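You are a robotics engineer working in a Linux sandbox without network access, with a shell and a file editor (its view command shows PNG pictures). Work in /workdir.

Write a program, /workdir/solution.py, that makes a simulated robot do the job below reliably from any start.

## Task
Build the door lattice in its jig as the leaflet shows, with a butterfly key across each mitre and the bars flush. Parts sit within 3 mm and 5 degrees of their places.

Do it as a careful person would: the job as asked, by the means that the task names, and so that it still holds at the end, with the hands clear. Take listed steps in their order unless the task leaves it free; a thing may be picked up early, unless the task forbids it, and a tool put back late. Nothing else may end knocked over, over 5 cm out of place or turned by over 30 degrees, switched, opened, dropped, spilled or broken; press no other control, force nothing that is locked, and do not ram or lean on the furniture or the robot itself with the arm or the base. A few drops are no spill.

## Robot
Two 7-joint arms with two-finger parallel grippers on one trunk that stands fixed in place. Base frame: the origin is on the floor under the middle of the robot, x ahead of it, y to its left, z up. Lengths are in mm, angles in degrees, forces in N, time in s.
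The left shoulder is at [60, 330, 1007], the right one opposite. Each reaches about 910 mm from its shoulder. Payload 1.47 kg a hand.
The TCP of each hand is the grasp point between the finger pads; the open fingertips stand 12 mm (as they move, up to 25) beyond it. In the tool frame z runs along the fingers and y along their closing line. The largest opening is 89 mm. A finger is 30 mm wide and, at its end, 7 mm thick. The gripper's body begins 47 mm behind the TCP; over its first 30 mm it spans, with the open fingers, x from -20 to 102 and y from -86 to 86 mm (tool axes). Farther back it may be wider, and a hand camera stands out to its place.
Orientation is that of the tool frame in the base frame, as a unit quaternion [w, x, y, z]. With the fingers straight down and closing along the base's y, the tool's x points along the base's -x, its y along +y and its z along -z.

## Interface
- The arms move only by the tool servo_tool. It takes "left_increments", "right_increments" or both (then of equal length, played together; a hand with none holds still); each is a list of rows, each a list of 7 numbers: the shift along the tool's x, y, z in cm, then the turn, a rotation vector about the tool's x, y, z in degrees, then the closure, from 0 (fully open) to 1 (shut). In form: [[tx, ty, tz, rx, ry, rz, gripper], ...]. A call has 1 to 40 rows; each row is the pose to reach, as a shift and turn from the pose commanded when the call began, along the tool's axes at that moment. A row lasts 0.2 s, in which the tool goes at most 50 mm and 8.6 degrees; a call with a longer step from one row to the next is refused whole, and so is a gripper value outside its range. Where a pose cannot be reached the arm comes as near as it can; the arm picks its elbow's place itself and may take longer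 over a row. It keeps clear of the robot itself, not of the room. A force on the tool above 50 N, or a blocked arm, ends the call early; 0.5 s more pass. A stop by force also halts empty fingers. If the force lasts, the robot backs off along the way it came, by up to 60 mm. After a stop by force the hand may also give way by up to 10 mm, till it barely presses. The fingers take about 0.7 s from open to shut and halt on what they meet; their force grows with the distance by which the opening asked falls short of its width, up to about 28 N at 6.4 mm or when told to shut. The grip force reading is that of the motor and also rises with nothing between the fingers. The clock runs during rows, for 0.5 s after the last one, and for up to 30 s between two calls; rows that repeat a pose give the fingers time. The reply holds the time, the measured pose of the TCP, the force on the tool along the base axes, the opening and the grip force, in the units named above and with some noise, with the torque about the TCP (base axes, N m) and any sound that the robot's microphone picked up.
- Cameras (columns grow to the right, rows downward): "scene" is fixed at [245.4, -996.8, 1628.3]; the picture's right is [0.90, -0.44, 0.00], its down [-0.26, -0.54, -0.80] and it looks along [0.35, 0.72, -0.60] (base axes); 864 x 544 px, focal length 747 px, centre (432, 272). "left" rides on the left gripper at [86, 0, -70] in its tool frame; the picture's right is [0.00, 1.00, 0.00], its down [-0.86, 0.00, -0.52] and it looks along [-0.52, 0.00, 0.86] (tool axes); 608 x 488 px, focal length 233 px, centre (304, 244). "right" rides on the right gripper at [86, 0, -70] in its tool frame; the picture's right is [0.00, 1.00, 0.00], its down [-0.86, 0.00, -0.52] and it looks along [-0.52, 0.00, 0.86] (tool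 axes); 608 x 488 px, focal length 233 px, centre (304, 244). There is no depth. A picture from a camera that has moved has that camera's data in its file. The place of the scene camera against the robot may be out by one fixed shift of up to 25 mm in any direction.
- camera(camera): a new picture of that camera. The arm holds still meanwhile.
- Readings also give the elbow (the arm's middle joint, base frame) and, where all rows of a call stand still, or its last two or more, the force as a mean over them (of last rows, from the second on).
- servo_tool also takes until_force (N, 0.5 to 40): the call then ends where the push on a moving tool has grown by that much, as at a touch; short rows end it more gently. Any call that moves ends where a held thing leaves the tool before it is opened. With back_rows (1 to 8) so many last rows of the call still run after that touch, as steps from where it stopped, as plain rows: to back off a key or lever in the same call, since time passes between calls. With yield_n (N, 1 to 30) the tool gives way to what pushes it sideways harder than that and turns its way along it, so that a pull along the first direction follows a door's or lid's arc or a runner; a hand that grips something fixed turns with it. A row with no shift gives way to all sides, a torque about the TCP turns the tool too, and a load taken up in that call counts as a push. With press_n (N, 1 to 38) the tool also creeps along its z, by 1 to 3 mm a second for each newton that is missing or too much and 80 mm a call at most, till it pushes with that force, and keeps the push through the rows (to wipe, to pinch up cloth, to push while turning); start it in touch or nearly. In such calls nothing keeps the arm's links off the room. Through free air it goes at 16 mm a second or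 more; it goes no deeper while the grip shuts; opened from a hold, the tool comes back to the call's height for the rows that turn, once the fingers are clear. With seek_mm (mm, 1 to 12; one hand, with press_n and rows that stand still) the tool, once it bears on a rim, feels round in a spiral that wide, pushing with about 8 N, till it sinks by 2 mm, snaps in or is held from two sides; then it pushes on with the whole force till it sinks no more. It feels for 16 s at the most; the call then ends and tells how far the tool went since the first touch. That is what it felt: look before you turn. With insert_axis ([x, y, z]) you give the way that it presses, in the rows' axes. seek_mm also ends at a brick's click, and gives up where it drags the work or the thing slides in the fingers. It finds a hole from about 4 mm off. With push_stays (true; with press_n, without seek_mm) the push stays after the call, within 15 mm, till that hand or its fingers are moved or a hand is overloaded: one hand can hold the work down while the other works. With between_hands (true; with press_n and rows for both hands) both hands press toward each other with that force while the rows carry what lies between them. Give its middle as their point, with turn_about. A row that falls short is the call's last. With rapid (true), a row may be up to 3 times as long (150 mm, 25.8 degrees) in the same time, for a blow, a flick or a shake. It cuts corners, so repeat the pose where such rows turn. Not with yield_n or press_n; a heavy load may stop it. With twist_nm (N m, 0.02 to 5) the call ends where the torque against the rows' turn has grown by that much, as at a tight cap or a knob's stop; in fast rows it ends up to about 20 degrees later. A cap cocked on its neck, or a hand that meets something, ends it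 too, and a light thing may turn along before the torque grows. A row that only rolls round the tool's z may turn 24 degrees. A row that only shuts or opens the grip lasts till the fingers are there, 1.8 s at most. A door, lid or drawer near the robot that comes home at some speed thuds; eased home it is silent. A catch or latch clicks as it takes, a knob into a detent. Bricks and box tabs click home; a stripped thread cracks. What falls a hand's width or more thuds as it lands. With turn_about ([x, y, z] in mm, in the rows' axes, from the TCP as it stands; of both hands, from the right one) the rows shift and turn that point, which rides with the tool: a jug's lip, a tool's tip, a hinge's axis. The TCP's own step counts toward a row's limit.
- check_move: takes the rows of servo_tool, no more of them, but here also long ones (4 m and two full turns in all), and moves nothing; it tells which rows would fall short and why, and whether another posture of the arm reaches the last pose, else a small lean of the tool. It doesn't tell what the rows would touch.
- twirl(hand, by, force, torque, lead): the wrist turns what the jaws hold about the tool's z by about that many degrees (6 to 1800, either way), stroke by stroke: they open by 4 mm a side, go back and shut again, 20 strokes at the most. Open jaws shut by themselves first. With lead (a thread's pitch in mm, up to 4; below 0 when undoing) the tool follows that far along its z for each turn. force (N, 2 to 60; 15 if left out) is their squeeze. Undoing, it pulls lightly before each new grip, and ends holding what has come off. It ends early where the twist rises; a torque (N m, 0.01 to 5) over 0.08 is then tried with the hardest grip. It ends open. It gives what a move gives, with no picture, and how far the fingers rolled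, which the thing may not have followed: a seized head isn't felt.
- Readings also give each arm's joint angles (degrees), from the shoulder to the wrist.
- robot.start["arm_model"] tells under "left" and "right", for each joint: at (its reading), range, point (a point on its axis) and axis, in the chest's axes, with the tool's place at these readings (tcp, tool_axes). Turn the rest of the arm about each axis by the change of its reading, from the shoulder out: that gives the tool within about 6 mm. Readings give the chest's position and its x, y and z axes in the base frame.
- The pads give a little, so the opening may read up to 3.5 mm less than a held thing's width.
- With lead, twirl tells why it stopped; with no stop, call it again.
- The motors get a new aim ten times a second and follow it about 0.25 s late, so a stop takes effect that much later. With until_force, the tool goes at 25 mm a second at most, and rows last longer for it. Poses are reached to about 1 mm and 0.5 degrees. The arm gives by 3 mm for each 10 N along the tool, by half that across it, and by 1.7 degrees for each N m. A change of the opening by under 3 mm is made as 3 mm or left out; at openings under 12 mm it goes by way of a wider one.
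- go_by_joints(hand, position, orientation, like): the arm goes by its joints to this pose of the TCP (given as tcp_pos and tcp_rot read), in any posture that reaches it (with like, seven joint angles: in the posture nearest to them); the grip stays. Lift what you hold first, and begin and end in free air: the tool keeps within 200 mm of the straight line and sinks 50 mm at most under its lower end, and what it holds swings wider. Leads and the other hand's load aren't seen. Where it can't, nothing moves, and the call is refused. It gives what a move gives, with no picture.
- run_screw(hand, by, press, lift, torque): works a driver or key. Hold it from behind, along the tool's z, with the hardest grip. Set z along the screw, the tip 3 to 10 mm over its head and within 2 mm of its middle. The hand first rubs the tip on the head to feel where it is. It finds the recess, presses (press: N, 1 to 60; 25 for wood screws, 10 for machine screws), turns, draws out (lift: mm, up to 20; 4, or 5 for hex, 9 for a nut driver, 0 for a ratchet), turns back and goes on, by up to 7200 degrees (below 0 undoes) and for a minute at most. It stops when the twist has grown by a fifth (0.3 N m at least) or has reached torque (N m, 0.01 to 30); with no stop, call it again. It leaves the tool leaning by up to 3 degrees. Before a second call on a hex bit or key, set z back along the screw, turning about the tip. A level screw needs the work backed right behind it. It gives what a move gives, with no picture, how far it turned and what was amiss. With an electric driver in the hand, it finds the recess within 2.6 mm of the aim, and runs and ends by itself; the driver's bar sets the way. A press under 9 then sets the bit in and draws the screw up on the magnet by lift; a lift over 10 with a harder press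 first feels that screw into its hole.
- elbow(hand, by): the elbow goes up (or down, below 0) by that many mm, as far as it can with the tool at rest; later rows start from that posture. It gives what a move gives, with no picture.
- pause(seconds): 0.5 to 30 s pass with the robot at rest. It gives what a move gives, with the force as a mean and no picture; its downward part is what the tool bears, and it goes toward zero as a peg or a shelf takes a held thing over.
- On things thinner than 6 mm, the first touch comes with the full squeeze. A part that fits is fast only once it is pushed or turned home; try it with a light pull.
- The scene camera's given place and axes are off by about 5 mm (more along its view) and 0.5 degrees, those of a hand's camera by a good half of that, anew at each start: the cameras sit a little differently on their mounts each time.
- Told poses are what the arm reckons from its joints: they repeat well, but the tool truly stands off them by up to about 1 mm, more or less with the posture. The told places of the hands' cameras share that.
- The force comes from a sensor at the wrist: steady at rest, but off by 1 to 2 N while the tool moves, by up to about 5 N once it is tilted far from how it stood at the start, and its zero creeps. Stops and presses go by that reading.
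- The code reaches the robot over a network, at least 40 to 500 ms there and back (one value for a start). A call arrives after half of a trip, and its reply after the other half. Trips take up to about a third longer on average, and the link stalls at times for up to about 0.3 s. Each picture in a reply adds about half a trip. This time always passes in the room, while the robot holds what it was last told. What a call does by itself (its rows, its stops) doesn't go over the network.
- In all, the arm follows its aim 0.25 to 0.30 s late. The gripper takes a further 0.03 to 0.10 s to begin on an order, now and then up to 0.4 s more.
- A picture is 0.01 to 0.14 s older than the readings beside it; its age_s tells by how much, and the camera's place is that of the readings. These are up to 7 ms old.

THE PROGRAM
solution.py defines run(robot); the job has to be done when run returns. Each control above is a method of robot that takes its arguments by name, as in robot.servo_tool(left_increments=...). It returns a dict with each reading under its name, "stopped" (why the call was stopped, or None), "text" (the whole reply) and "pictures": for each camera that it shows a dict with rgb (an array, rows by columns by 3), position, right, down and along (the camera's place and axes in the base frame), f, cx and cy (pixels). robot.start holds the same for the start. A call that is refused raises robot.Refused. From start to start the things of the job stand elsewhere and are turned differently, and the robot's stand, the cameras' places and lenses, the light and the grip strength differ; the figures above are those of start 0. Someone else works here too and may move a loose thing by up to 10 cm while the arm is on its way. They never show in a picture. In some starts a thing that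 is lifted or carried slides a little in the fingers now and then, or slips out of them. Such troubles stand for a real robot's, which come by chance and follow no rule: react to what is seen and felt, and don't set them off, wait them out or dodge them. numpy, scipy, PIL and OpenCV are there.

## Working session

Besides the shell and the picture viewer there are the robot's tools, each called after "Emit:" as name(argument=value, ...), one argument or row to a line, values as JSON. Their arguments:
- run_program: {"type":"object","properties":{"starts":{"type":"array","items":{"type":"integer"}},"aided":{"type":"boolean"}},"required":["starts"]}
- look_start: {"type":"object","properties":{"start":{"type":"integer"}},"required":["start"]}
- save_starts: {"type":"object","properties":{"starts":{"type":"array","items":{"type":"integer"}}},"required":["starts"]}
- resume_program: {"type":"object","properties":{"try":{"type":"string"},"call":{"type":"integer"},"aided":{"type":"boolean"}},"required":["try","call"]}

Start 0 reads:
clock: 0.0
left_tcp_pos: [429.4, 172.1, 1049.6]
left_tcp_rot: [0.0, 0.0, 1.0, 0.0]
left_ft_force: [0.0, 0.0, 0.0]
left_torque: [0.0, 0.0, 0.0]
left_width: 88.8
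left_grasp_force: 0.0
left_joint angles: [39.6, -15.6, -14.4, 119.0, -4.0, 76.2, -153.4]
left_elbow: [44.9, 359.0, 1303.0]
right_tcp_pos: [404.8, -225.8, 1049.9]
right_tcp_rot: [0.001, 0.001, 1.0, 0.0]
right_ft_force: [0.0, 0.0, 0.0]
right_torque: [0.0, 0.0, 0.0]
right_width: 88.8
right_grasp_force: 0.0
right_joint angles: [77.3, -37.0, -45.2, 124.7, -25.5, 83.8, -138.5]
right_elbow: [64.1, -480.9, 1263.1]
chest position: [-0.0, 0.2, 1006.9]
chest axes: [[1.0, -0.0002, 0.0], [0.0002, 1.0, 0.0], [0.0, 0.0, 1.0]]
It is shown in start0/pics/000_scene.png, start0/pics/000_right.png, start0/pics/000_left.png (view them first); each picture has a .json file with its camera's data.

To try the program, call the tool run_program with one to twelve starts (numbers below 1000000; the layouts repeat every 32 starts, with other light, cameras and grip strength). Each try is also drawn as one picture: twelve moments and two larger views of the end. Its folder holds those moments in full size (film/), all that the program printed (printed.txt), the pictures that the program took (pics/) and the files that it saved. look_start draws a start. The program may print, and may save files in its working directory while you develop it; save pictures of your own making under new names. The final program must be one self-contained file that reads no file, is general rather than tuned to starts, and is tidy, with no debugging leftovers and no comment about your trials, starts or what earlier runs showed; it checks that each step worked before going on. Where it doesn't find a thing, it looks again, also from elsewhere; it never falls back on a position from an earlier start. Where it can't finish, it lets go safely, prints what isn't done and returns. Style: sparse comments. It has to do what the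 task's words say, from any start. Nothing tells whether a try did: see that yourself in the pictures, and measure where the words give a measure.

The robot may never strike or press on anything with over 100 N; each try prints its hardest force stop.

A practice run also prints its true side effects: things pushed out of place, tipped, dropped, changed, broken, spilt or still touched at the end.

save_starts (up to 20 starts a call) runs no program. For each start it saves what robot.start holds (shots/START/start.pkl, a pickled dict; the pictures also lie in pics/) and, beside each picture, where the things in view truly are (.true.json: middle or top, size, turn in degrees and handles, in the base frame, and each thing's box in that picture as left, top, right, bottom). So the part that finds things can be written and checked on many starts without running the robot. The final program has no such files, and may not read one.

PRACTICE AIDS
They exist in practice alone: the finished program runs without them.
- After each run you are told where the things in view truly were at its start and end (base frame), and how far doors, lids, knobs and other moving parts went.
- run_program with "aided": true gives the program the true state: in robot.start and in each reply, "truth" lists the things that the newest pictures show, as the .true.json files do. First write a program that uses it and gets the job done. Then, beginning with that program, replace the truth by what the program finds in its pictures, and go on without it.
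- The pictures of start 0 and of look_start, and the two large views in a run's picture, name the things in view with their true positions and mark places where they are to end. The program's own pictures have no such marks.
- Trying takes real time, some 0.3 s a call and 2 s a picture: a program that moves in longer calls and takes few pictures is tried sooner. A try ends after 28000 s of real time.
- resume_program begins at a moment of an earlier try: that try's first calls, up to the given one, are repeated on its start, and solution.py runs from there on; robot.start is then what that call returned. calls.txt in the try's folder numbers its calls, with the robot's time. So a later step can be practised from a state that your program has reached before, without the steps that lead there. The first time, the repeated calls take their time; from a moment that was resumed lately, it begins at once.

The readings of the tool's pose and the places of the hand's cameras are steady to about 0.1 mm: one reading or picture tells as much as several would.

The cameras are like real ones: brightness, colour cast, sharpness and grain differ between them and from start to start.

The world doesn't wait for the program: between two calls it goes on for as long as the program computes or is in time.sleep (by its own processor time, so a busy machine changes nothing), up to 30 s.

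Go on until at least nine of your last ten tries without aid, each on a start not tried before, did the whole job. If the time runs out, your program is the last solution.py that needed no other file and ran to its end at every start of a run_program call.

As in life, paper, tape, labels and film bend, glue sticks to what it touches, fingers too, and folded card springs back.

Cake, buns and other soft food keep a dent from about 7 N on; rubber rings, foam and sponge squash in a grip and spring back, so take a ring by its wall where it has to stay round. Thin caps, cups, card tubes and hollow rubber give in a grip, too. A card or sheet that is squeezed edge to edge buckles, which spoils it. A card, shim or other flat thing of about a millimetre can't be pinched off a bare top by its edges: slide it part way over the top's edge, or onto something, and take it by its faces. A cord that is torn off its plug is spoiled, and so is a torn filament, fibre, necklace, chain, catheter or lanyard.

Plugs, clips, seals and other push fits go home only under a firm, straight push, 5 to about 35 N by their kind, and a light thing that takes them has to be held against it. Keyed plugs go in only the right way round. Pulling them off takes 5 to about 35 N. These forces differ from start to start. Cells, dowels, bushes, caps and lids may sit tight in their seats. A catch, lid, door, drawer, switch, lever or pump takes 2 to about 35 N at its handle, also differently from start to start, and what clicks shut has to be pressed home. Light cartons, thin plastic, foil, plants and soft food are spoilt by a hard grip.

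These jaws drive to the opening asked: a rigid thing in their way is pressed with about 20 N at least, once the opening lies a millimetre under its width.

```bash
cd /workdir; ls -laR . | head -60; cat start0/pics/*.json; nproc; python3 -c "import cv2, numpy, scipy; print(cv2.__version__, numpy.__version__, scipy.__version__)"
```

```text
.:
total 16
drwxr-xr-x  4 agent agent 4096 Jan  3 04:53 .
drwxr-xr-x 22 root  root  4096 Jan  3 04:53 ..
drwxr-xr-x  2 agent agent 4096 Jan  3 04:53 pics
drwxr-xr-x  3 agent agent 4096 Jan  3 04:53 start0

./pics:
total 8
drwxr-xr-x 2 agent agent 4096 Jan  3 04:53 .
drwxr-xr-x 4 agent agent 4096 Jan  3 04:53 ..

./start0:
total 12
drwxr-xr-x 3 agent agent 4096 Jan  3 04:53 .
drwxr-xr-x 4 agent agent 4096 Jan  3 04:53 ..
drwxr-xr-x 2 agent agent 4096 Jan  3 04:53 pics

./start0/pics:
total 1456
drwxr-xr-x 2 agent agent   4096 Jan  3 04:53 .
drwxr-xr-x 3 agent agent   4096 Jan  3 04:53 ..
-rw-r--r-- 1 agent agent    192 Jan  1  1970 000_left.json
-rw-r--r-- 1 agent agent 431853 Jan  1  1970 000_left.png
-rw-r--r-- 1 agent agent    194 Jan  1  1970 000_right.json
-rw-r--r-- 1 agent agent 330202 Jan  1  1970 000_right.png
-rw-r--r-- 1 agent agent    197 Jan  1  1970 000_scene.json
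-rw-r--r-- 1 agent agent 700957 Jan  1  1970 000_scene.png
{"position": [343.2, 173.6, 1119.5], "right": [0.0004, 1.0, 0.0008], "down": [0.8568, -0.0008, 0.5158], "along": [0.5158, 0.0006, -0.8568], "f": 232.6, "cx": 304.0, "cy": 244.0, "age_s": 0.04}{"position": [316.9, -225.4, 1118.8], "right": [0.0009, 1.0, 0.0009], "down": [0.8553, -0.0013, 0.5182], "along": [0.5183, 0.0002, -0.8553], "f": 232.6, "cx": 304.0, "cy": 244.0, "age_s": 0.037}{"position": [245.4, -996.8, 1628.3], "right": [0.8984, -0.4392, 0.0], "down": [-0.2642, -0.5405, -0.7988], "along": [0.3508, 0.7176, -0.6016], "f": 747.3, "cx": 432.0, "cy": 272.0, "age_s": 0.107}2
4.12.0 2.3.5 1.16.1
```

View /workdir/start0/pics/000_scene.png

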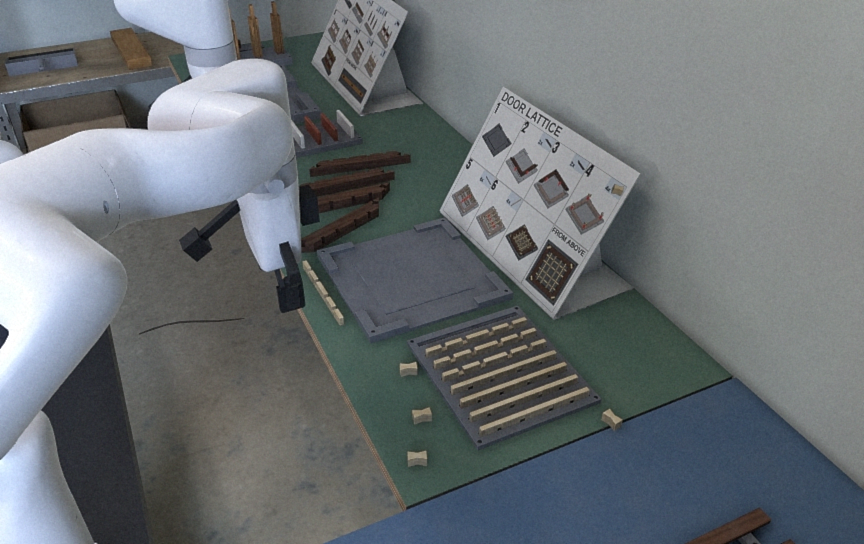

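View /workdir/start0/pics/000_right.png

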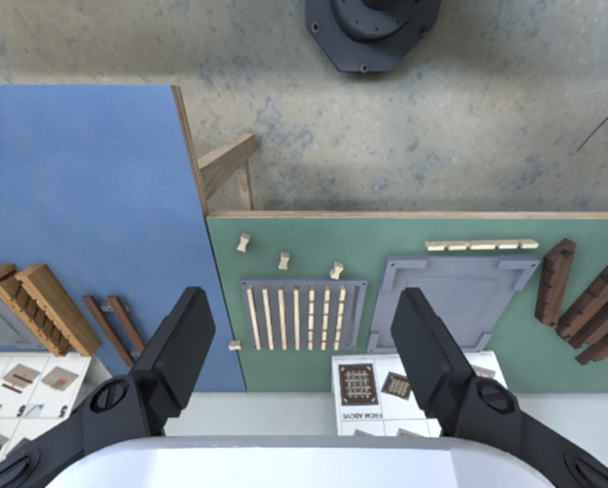

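View /workdir/start0/pics/000_left.png

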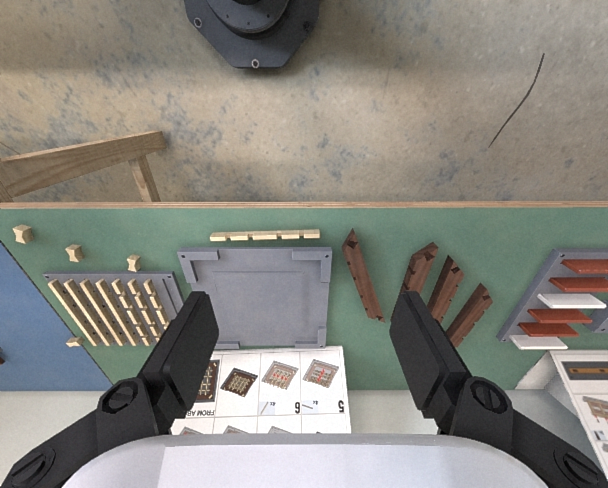

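Emit:
save_starts(
  starts=[0,1,2,3,4,5,6,7,8,9,10,11,12,13,14,15],
)

```text
shots/0: start.pkl, 
shots/1: start.pkl, 
shots/2: start.pkl, 
shots/3: start.pkl, 
shots/4: start.pkl, 
shots/5: start.pkl, 
shots/6: start.pkl, 
shots/7: start.pkl, 
shots/8: start.pkl, 
shots/9: start.pkl, 
shots/10: start.pkl, 
shots/11: start.pkl, 
shots/12: start.pkl, 
shots/13: start.pkl, 
shots/14: start.pkl, 
shots/15: start.pkl, 
```

Emit:
look_start(
  start=1,
)

```text
clock: 0.0
left_tcp_pos: [432.5, 162.3, 1025.1]
left_tcp_rot: [0.0, 0.0, 1.0, 0.0]
left_ft_force: [0.0, 0.0, 0.0]
left_torque: [0.0, 0.0, 0.0]
left_width: 88.9
left_grasp_force: 0.0
left_joint angles: [39.6, -13.9, -13.8, 121.5, -3.4, 72.1, -152.8]
left_elbow: [52.0, 353.1, 1304.1]
right_tcp_pos: [406.1, -288.4, 1051.0]
right_tcp_rot: [0.0, 0.0, 1.0, 0.0]
right_ft_force: [0.0, 0.0, 0.0]
right_torque: [0.0, 0.0, 0.0]
right_width: 88.9
right_grasp_force: 0.0
right_joint angles: [63.6, -37.7, -42.0, 126.3, -24.3, 84.1, -149.1]
right_elbow: [26.0, -477.9, 1263.1]
chest position: [0.1, 0.0, 1007.0]
chest axes: [[1.0, 0.0, 0.0], [0.0, 1.0, 0.0], [0.0, 0.0, 1.0]]
pictures: runs/002_start1/pics/000_scene.png, runs/002_start1/pics/000_right.png, runs/002_start1/pics/000_left.png
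```

Emit:
save_starts(
  starts=[16,17,18,19,20,21,22,23,24,25,26,27,28,29,30,31],
)

```text
shots/16: start.pkl, 
shots/17: start.pkl, 
shots/18: start.pkl, 
shots/19: start.pkl, 
shots/20: start.pkl, 
shots/21: start.pkl, 
shots/22: start.pkl, 
shots/23: start.pkl, 
shots/24: start.pkl, 
shots/25: start.pkl, 
shots/26: start.pkl, 
shots/27: start.pkl, 
shots/28: start.pkl, 
shots/29: start.pkl, 
shots/30: start.pkl, 
shots/31: start.pkl, 
```

```bash
cd /workdir; ls -R shots/0 runs; cat shots/0/pics/*scene.true.json; echo; python3 -c "
import pickle
d=pickle.load(open('shots/0/start.pkl','rb'))
for k,v in d.items():
    if k!='pictures': print(k,v)
print({k:list(v.keys()) for k,v in d['pictures'].items()})
"
```

```text
runs:
002_start1

runs/002_start1:
pics

runs/002_start1/pics:
000_left.json
000_left.png
000_right.json
000_right.png
000_scene.json
000_scene.png

shots/0:
pics
start.pkl

shots/0/pics:
000_left.json
000_left.png
000_right.json
000_right.png
000_scene.json
000_scene.png

stopped None
text clock: 0.0
left_tcp_pos: [429.4, 172.1, 1049.6]
left_tcp_rot: [0.0, 0.0, 1.0, 0.0]
left_ft_force: [0.0, 0.0, 0.0]
left_torque: [0.0, 0.0, 0.0]
left_width: 88.8
left_grasp_force: 0.0
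left_joint angles: [39.6, -15.6, -14.4, 119.0, -4.0, 76.2, -153.4]
left_elbow: [44.9, 359.0, 1303.0]
right_tcp_pos: [404.8, -225.8, 1049.9]
right_tcp_rot: [0.001, 0.001, 1.0, 0.0]
right_ft_force: [0.0, 0.0, 0.0]
right_torque: [0.0, 0.0, 0.0]
right_width: 88.8
right_grasp_force: 0.0
right_joint angles: [77.3, -37.0, -45.2, 124.7, -25.5, 83.8, -138.5]
right_elbow: [64.1, -480.9, 1263.1]
chest position: [-0.0, 0.2, 1006.9]
chest axes: [[1.0, -0.0002, 0.0], [0.0002, 1.0, 0.0], [0.0, 0.0, 1.0]]
clock 0.0
left_tcp_pos [429.4, 172.1, 1049.6]
left_tcp_rot [0.0, 0.0, 1.0, 0.0]
left_ft_force [0.0, 0.0, 0.0]
left_torque [0.0, 0.0, 0.0]
left_width 88.8
left_grasp_force 0.0
left_joint angles [39.6, -15.6, -14.4, 119.0, -4.0, 76.2, -153.4]
left_elbow [44.9, 359.0, 1303.0]
right_tcp_pos [404.8, -225.8, 1049.9]
right_tcp_rot [0.001, 0.001, 1.0, 0.0]
right_ft_force [0.0, 0.0, 0.0]
right_torque [0.0, 0.0, 0.0]
right_width 88.8
right_grasp_force 0.0
right_joint angles [77.3, -37.0, -45.2, 124.7, -25.5, 83.8, -138.5]
right_elbow [64.1, -480.9, 1263.1]
chest position [-0.0, 0.2, 1006.9]
chest axes [[1.0, -0.0002, 0.0], [0.0002, 1.0, 0.0], [0.0, 0.0, 1.0]]
arm_model {'left': {'at': [39.6, -15.64, -14.39, 118.96, -3.95, 76.25, -153.36], 'range': [[-175.0, 175.0], [-116.0, 118.0], [-175.0, 175.0], [-3.0, 181.0], [-175.0, 175.0], [-95.0, 178.0], [-175.0, 175.0]], 'point': [[60.0, 330.0, 0.0], [60.0, 330.0, 0.0], [-0.8, 380.3, 282.2], [45.2, 359.2, 295.9], [361.3, 206.4, 289.5], [361.3, 206.4, 289.5], [429.2, 172.3, 192.5]], 'axis': [[0.0, 0.0, -1.0], [0.6374, 0.7705, 0.0], [0.2077, -0.1718, -0.963], [0.4331, 0.8989, -0.067], [-0.868, 0.4359, 0.2378], [0.4488, 0.8936, 0.0], [0.0001, 0.0, 1.0]], 'slides': [False, False, False, False, False, False, False], 'tcp': [429.2, 172.3, 42.7], 'tool_axes':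 [[-1.0, 0.0005, 0.0001], [0.0005, 1.0, 0.0], [-0.0001, 0.0, -1.0]]}, 'right': {'at': [77.32, -36.99, -45.17, 124.69, -25.51, 83.81, -138.51], 'range': [[-175.0, 175.0], [-116.0, 118.0], [-175.0, 175.0], [-3.0, 181.0], [-175.0, 175.0], [-95.0, 178.0], [-175.0, 175.0]], 'point': [[60.0, -330.0, 0.0], [60.0, -330.0, 0.0], [21.3, -502.0, 234.0], [64.1, -481.3, 256.3], [347.1, -276.1, 289.7], [347.1, -276.1, 289.7], [404.3, -225.8, 192.8]], 'axis': [[0.0, 0.0, 1.0], [-0.9756, 0.2195, 0.0], [-0.1321, -0.587, 0.7987], [-0.5635, 0.7074, 0.4267], [0.7457, 0.6578, -0.1058], [-0.6617, 0.7498, -0.0017], [0.0026, 0.0001, -1.0]], 'slides': [False, False, False, False, False, False, False], 'tcp': [404.7, -225.8, 43.0], 'tool_axes': [[-1.0, 0.001, -0.0026], [0.001, 1.0, 0.0001], [0.0026, 0.0001, -1.0]]}}
{'scene': ['position', 'right', 'down', 'along', 'f', 'cx', 'cy', 'age_s', 'rgb'], 'right': ['position', 'right', 'down', 'along', 'f', 'cx', 'cy', 'age_s', 'rgb'], 'left': ['position', 'right', 'down', 'along', 'f', 'cx', 'cy', 'age_s', 'rgb']}cat: 'shots/0/pics/*scene.true.json': No such file or directory
```

View /workdir/runs/002_start1/pics/000_scene.png

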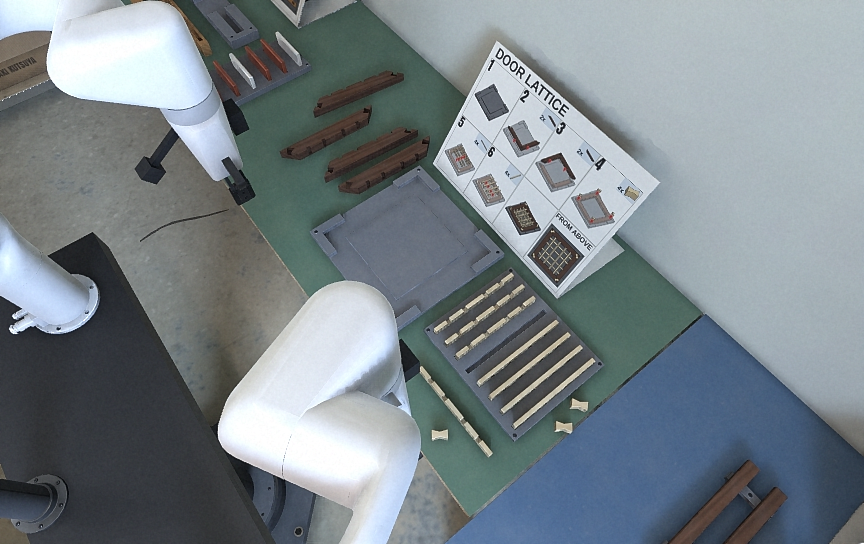

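```bash
cd /workdir; find . -name "*true*" | head; mkdir -p tmp; cat > mont.py <<'E'
import sys, cv2, numpy as np
def mont(files, out, cols, scale=1.0):
    ims=[cv2.imread(f) if isinstance(f,str) else f for f in files]
    ims=[cv2.resize(i,None,fx=scale,fy=scale,interpolation=cv2.INTER_AREA if scale<1 else cv2.INTER_CUBIC) for i in ims]
    h=max(i.shape[0] for i in ims); w=max(i.shape[1] for i in ims)
    rows=(len(ims)+cols-1)//cols
    M=np.zeros((rows*h,cols*w,3),np.uint8)
    for k,i in enumerate(ims):
        M[(k//cols)*h:(k//cols)*h+i.shape[0],(k%cols)*w:(k%cols)*w+i.shape[1]]=i
    cv2.imwrite(out,M)
E
python3 -c "
from mont import *
for a in range(4):
    mont([f'shots/{i}/pics/000_scene.png' for i in range(a*8,a*8+8)],f'tmp/m{a}.png',2,0.9)
"
cat > solution.py <<'E'
import json
def run(robot):
    s=robot.start
    print(list(s.keys()))
    print(json.dumps(s.get('truth'),indent=0,default=str))
E
```

```text
(no output)
```

Emit:
run_program(
  starts=[0],
  aided=true,
)

```text
start 0: the program ran to its end; ended at 0 s after 0 calls; force stops 0; side effects: none; picture: runs/004_start0/film.png
truly, at the start (base frame, mm): 
truly, at the end (base frame, mm): 
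['stopped', 'text', 'clock', 'left_tcp_pos', 'left_tcp_rot', 'left_ft_force', 'left_torque', 'left_width', 'left_grasp_force', 'left_joint angles', 'left_elbow', 'right_tcp_pos', 'right_tcp_rot', 'right_ft_force', 'right_torque', 'right_width', 'right_grasp_force', 'right_joint angles', 'right_elbow', 'chest position', 'chest axes', 'truth', 'pictures', 'arm_model']
[]
```

View /workdir/tmp/m0.png

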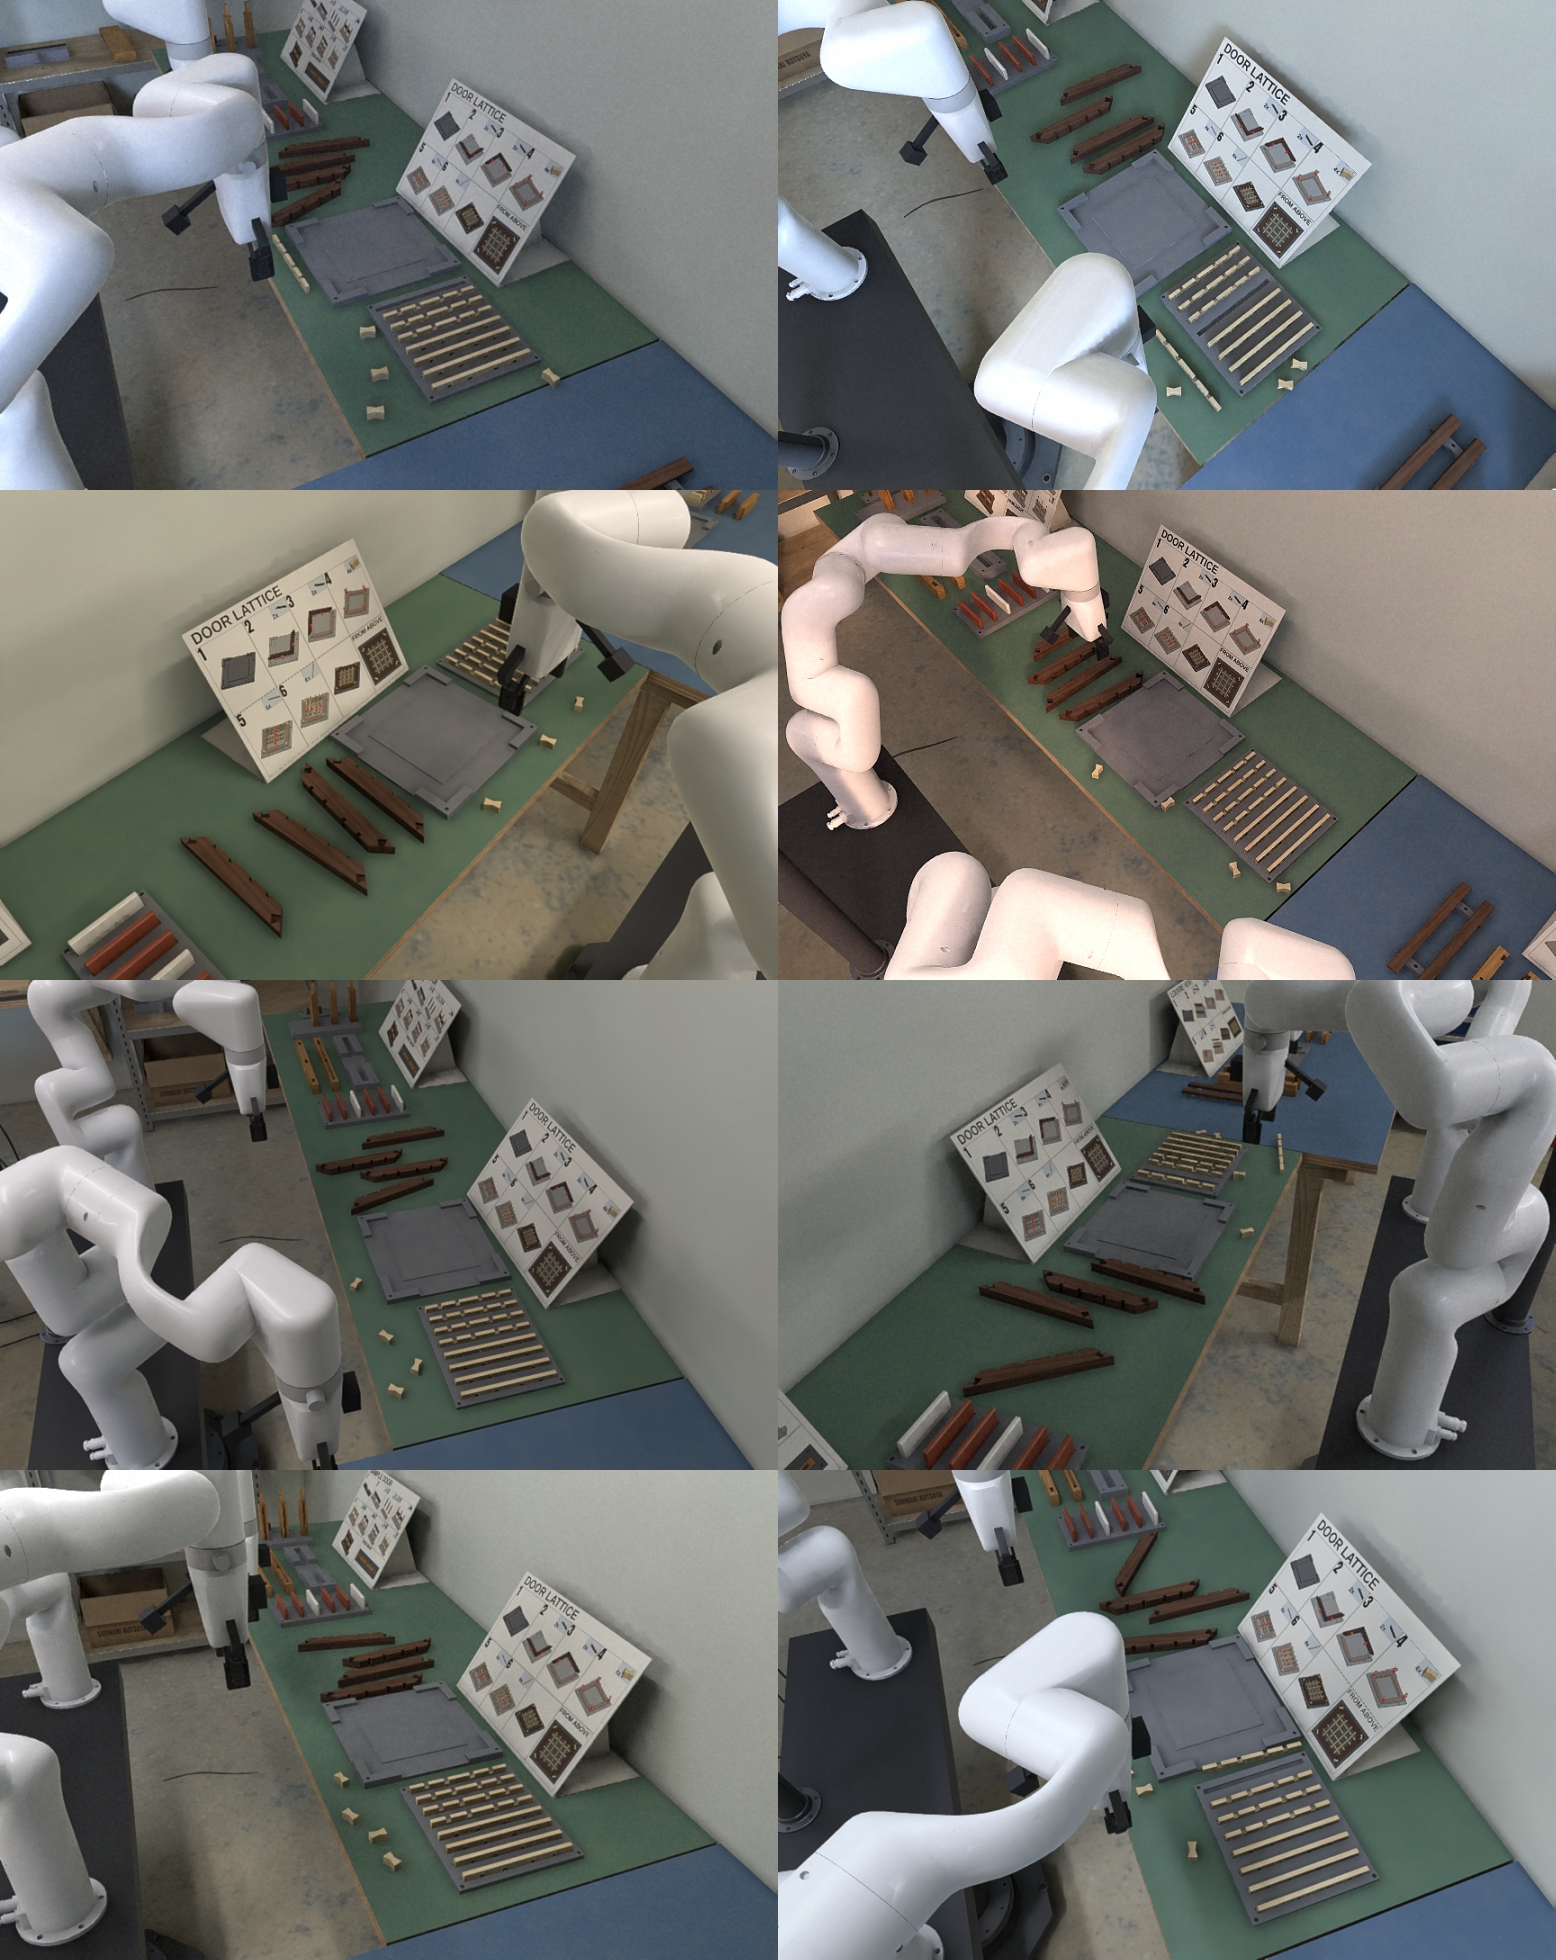

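```bash
cd /workdir; cat > geo.py <<'E'
import numpy as np, cv2, pickle
def cam(p):
    return np.array(p['position'],float), np.array([p['right'],p['down'],p['along']],float), p['f'], p['cx'], p['cy']
def proj(p,P):
    c,R,f,cx,cy=cam(p); q=(np.asarray(P,float)-c)@R.T
    return np.stack([cx+f*q[...,0]/q[...,2], cy+f*q[...,1]/q[...,2]],-1)
def back(p,uv,z):
    c,R,f,cx,cy=cam(p); uv=np.asarray(uv,float)
    d=np.stack([(uv[...,0]-cx)/f,(uv[...,1]-cy)/f,np.ones(uv.shape[:-1])],-1)@R
    return c+d*((z-c[2])/d[...,2])[...,None]
def ortho(p,z,x0,x1,y0,y1,s=1.0):
    xs=np.arange(x1,x0,-s); ys=np.arange(y1,y0,-s)
    X,Y=np.meshgrid(xs,ys,indexing='ij')
    uv=proj(p,np.stack([X,Y,np.full_like(X,z)],-1)).astype(np.float32)
    return cv2.remap(np.ascontiguousarray(p['rgb'][...,::-1]),uv[...,0],uv[...,1],cv2.INTER_CUBIC)
def tri(obs):
    A=np.zeros((3,3)); b=np.zeros(3)
    for p,uv in obs:
        c,R,f,cx,cy=cam(p); d=np.array([(uv[0]-cx)/f,(uv[1]-cy)/f,1])@R; d/=np.linalg.norm(d)
        M=np.eye(3)-np.outer(d,d); A+=M; b+=M@c
    return np.linalg.solve(A,b)
E
python3 -c "
from geo import *; from mont import *
d=pickle.load(open('shots/0/start.pkl','rb'))['pictures']
print(tri([(d['left'],(329,255)),(d['right'],(532,265))]))
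print(tri([(d['left'],(186,253)),(d['right'],(392,262))]))
print(tri([(d['left'],(50,277)),(d['right'],(245,284))]))
for a in range(2):
  ims=[]
  for i in range(a*16,a*16+16):
    s=pickle.load(open(f'shots/{i}/start.pkl','rb')); d=s['pictures']
    print(i,s['left_tcp_pos'],s['right_tcp_pos'],s['chest position'],d['scene']['position'],d['scene']['f'],d['left']['f'],d['right']['f'],d['left']['rgb'].shape)
    ims.append(np.hstack([d['right']['rgb'][160:440,150:,::-1],d['left']['rgb'][160:440,:,::-1]]))
  mont(ims,f'tmp/h{a}.png',2,0.85)
"
```

```text
[589.11048965 221.44379368 750.87347576]
[586.29706464 -51.92401681 745.94016488]
[ 647.75260693 -351.04285598  740.91728381]
0 [429.4, 172.1, 1049.6] [404.8, -225.8, 1049.9] [-0.0, 0.2, 1006.9] [ 245.4 -996.8 1628.3] 747.3 232.6 232.6 (488, 608, 3)
1 [432.5, 162.3, 1025.1] [406.1, -288.4, 1051.0] [0.1, 0.0, 1007.0] [ 350.3 -451.2 1679.8] 523.1 232.6 232.6 (488, 608, 3)
2 [389.7, 249.8, 1088.3] [450.6, -106.5, 1023.2] [-0.0, 0.1, 1006.9] [ 146.6  785.3 1570.4] 665.4 232.6 232.6 (488, 608, 3)
3 [610.2, 197.5, 982.0] [314.8, -638.7, 1029.1] [-0.1, 0.3, 1006.9] [  20.1 -691.1 2047.1] 747.3 232.6 232.6 (488, 608, 3)
4 [365.8, 140.8, 1086.5] [353.1, -603.1, 1063.7] [0.1, -0.0, 1006.9] [  325.9 -1068.2  1843.8] 747.3 232.6 232.6 (488, 608, 3)
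5 [389.8, 29.5, 1059.3] [439.8, -369.9, 1045.0] [-0.1, 0.2, 1007.1] [ 119.9 1092.3 1576.3] 747.3 232.6 232.6 (488, 608, 3)
6 [445.6, 126.0, 985.7] [361.1, -289.1, 1088.6] [-0.1, -0.2, 1006.9] [  265.7 -1138.1  1539.3] 747.3 232.6 232.6 (488, 608, 3)
7 [375.0, 113.1, 1083.2] [416.9, -298.6, 1013.1] [-0.0, -0.0, 1007.1] [ 380.5 -626.8 1617.5] 614.4 232.6 232.6 (488, 608, 3)
8 [444.7, 129.5, 1059.9] [452.6, -286.6, 996.3] [0.1, 0.0, 1007.1] [ 316.3  792.8 1455.9] 528.0 232.6 232.6 (488, 608, 3)
9 [423.4, 186.8, 1078.4] [406.4, -221.2, 1088.2] [0.1, 0.0, 1007.2] [ 124.9  764.7 1583.1] 658.4 232.6 232.6 (488, 608, 3)
10 [471.7, 251.5, 986.9] [413.4, -208.4, 1059.8] [-0.1, 0.1, 1007.1] [ 383.5 -544.  1619.4] 532.8 232.6 232.6 (488, 608, 3)
11 [435.7, 156.2, 1034.7] [437.5, -305.8, 998.3] [0.0, -0.2, 1007.1] [ 314.  -552.  1698.6] 598.9 232.6 232.6 (488, 608, 3)
12 [375.4, 111.5, 1086.4] [425.1, -183.6, 1053.4] [-0.0, 0.1, 1007.0] [  66.6  987.6 1739.3] 738.2 232.6 232.6 (488, 608, 3)
13 [378.0, 103.8, 1072.0] [422.6, -189.1, 1049.9] [-0.1, -0.1, 1007.3] [ 425.2 -473.8 1641.5] 563.3 232.6 232.6 (488, 608, 3)
14 [388.9, 44.6, 1080.0] [464.3, -440.7, 994.3] [0.0, -0.2, 1006.8] [ 220.9 -873.4 1871.1] 747.3 232.6 232.6 (488, 608, 3)
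15 [387.5, 54.1, 1072.7] [423.5, -288.9, 1087.1] [-0.0, -0.1, 1007.0] [ 156.1  736.6 1456.9] 652.5 232.6 232.6 (488, 608, 3)
16 [491.6, 208.5, 991.4] [335.6, -620.6, 1032.3] [0.1, -0.0, 1007.0] [ 330.2 -841.6 1570.2] 730.0 232.6 232.6 (488, 608, 3)
17 [406.5, 220.9, 1086.5] [440.4, -142.2, 1037.6] [0.1, -0.1, 1006.9] [ 106.   875.5 1453.4] 633.5 232.6 232.6 (488, 608, 3)
18 [433.1, 163.3, 997.4] [557.9, -334.7, 1030.9] [-0.0, -0.2, 1007.1] [ 376.8   97.8 1839. ] 747.3 232.6 232.6 (488, 608, 3)
19 [375.5, 111.3, 1085.8] [324.3, -631.2, 1065.8] [-0.1, -0.1, 1007.2] [ 358.6  652.5 1568. ] 522.4 232.6 232.6 (488, 608, 3)
20 [415.9, 202.9, 1058.3] [443.1, -676.0, 1025.2] [-0.1, 0.1, 1007.0] [ 185.6  802.1 1438.6] 588.5 232.6 232.6 (488, 608, 3)
21 [387.2, 56.0, 1056.1] [441.6, -301.3, 999.0] [-0.0, 0.0, 1007.2] [ 345.9  755.8 1405.3] 586.6 232.6 232.6 (488, 608, 3)
22 [427.6, 175.8, 1025.1] [437.1, -222.4, 1029.0] [0.1, 0.0, 1007.0] [ -63.2 -803.7 2311.9] 747.3 232.6 232.6 (488, 608, 3)
23 [421.9, 191.7, 1060.7] [409.7, -214.9, 1060.3] [-0.0, 0.0, 1007.1] [ 166.6 -903.  1722.7] 747.3 232.6 232.6 (488, 608, 3)
24 [438.7, 146.3, 1048.4] [426.0, -292.4, 1044.4] [-0.1, 0.1, 1007.0] [ 338.3 -977.6 1756.6] 747.3 232.6 232.6 (488, 608, 3)
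25 [442.0, 136.7, 1017.4] [426.6, -179.1, 1017.1] [0.1, 0.0, 1007.0] [ 350.3  882.9 1414.1] 611.0 232.6 232.6 (488, 608, 3)
26 [454.2, 91.0, 1046.0] [316.5, -637.2, 1086.5] [-0.1, -0.0, 1007.0] [ 204.7 -569.2 1796.3] 747.3 232.6 232.6 (488, 608, 3)
27 [436.4, 153.7, 1001.4] [397.1, -238.6, 1069.9] [0.1, 0.0, 1006.9] [ 179.3 -704.4 1439.2] 613.9 232.6 232.6 (488, 608, 3)
28 [360.9, 153.1, 1087.8] [345.7, -610.5, 1072.1] [-0.0, -0.0, 1007.1] [ 235.8 -790.  2070.3] 747.3 232.6 232.6 (488, 608, 3)
29 [397.2, 237.6, 1041.5] [466.8, -647.7, 989.8] [-0.1, 0.1, 1007.1] [ 272.9 -569.9 1788.8] 747.3 232.6 232.6 (488, 608, 3)
30 [456.0, 78.5, 1004.6] [406.7, -221.5, 1088.5] [0.0, -0.0, 1007.1] [ 417.3 -615.  1615.3] 553.1 232.6 232.6 (488, 608, 3)
31 [433.7, 161.7, 1054.7] [431.8, -167.0, 1058.2] [0.1, 0.1, 1007.1] [ 212.9  900.1 1449.4] 545.5 232.6 232.6 (488, 608, 3)
```

View /workdir/tmp/h0.png

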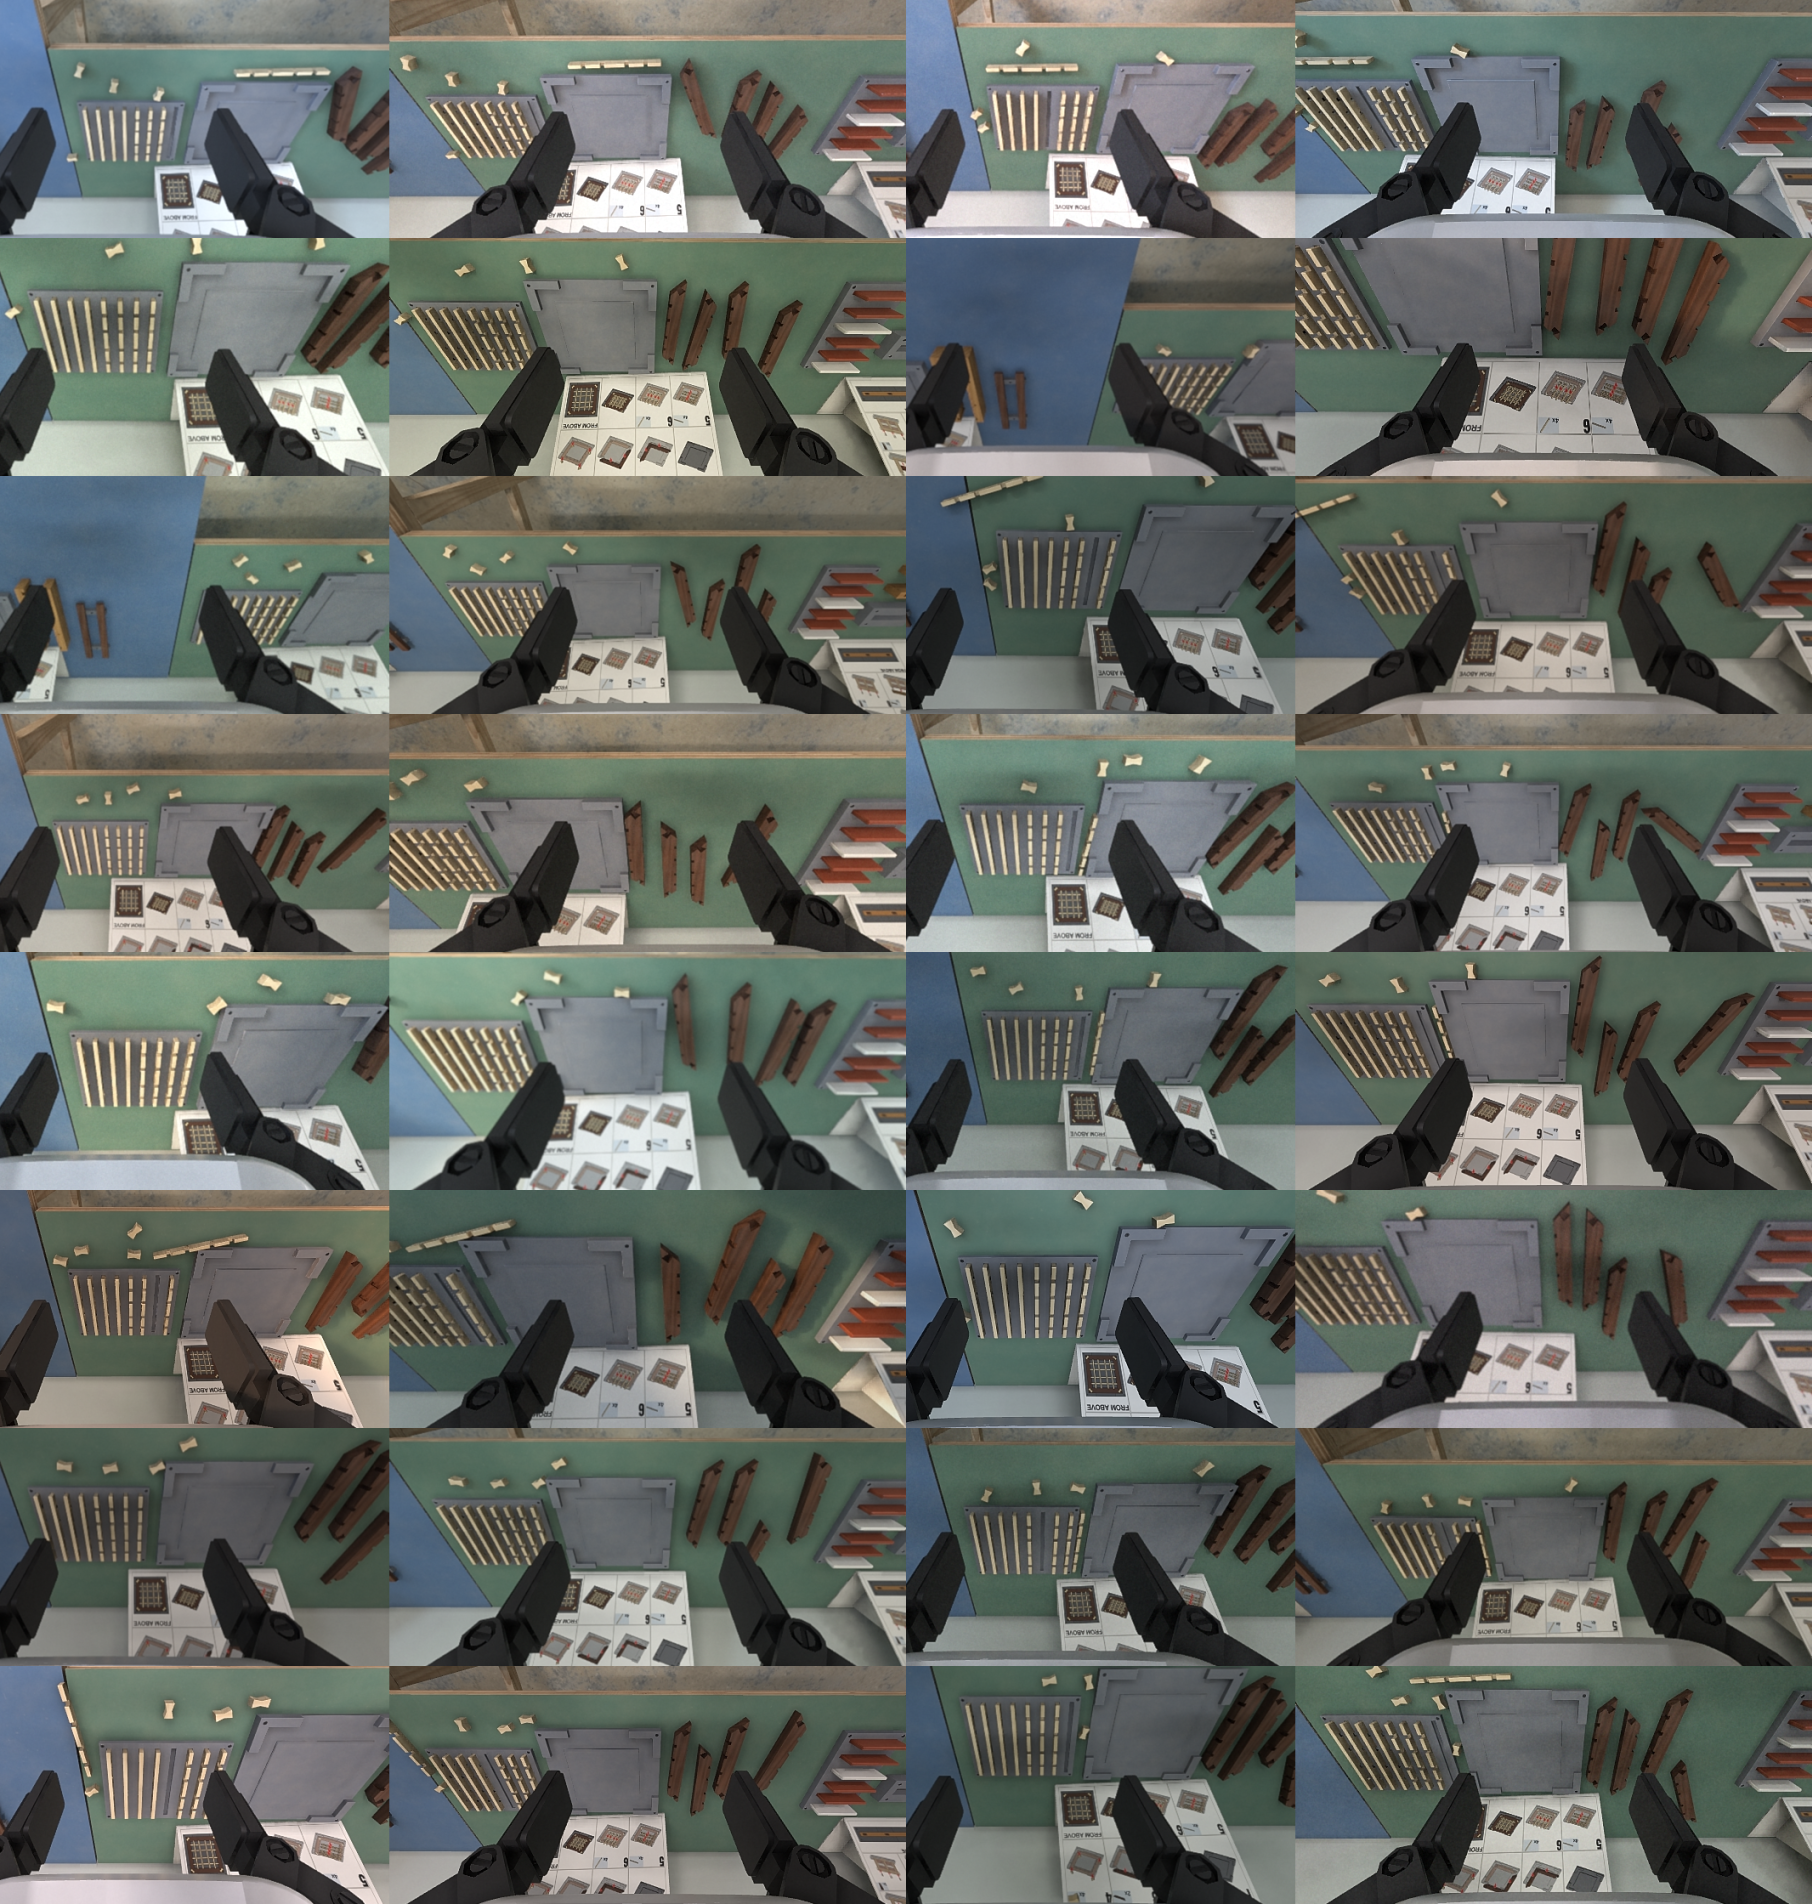

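```bash
cd /workdir; python3 -c "
from geo import *; from mont import *
for a in range(2):
  ims=[]
  for i in range(a*16,a*16+16):
    s=pickle.load(open(f'shots/{i}/start.pkl','rb')); d=s['pictures']
    x0,x1,y0,y1,sc=330,1000,-620,680,2.8
    L=ortho(d['left'],750,x0,x1,y0,y1,sc); R=ortho(d['right'],750,x0,x1,y0,y1,sc); S=ortho(d['scene'],750,x0,x1,y0,y1,sc)
    dark=cv2.dilate((cv2.erode((L.max(2)<45).astype(np.uint8),np.ones((7,7)))),np.ones((15,15)))>0
    L[dark]=R[dark]
    for sy in (330,-330):
      for r in (725,840): cv2.circle(L,(int((y1-sy)/sc),int((x1-60)/sc)),int(r/sc),(0,255,255) if sy>0 else (255,255,0),1)
    for x in range(400,1000,100): cv2.putText(L,str(x),(0,int((x1-x)/sc)+3),0,0.3,(255,255,255))
    cv2.putText(L,str(i),(30,20),0,0.7,(0,0,255),2)
    ims.append(L)
  mont(ims,f'tmp/h{a}.png',4,1)
"
```

```text
(no output)
```

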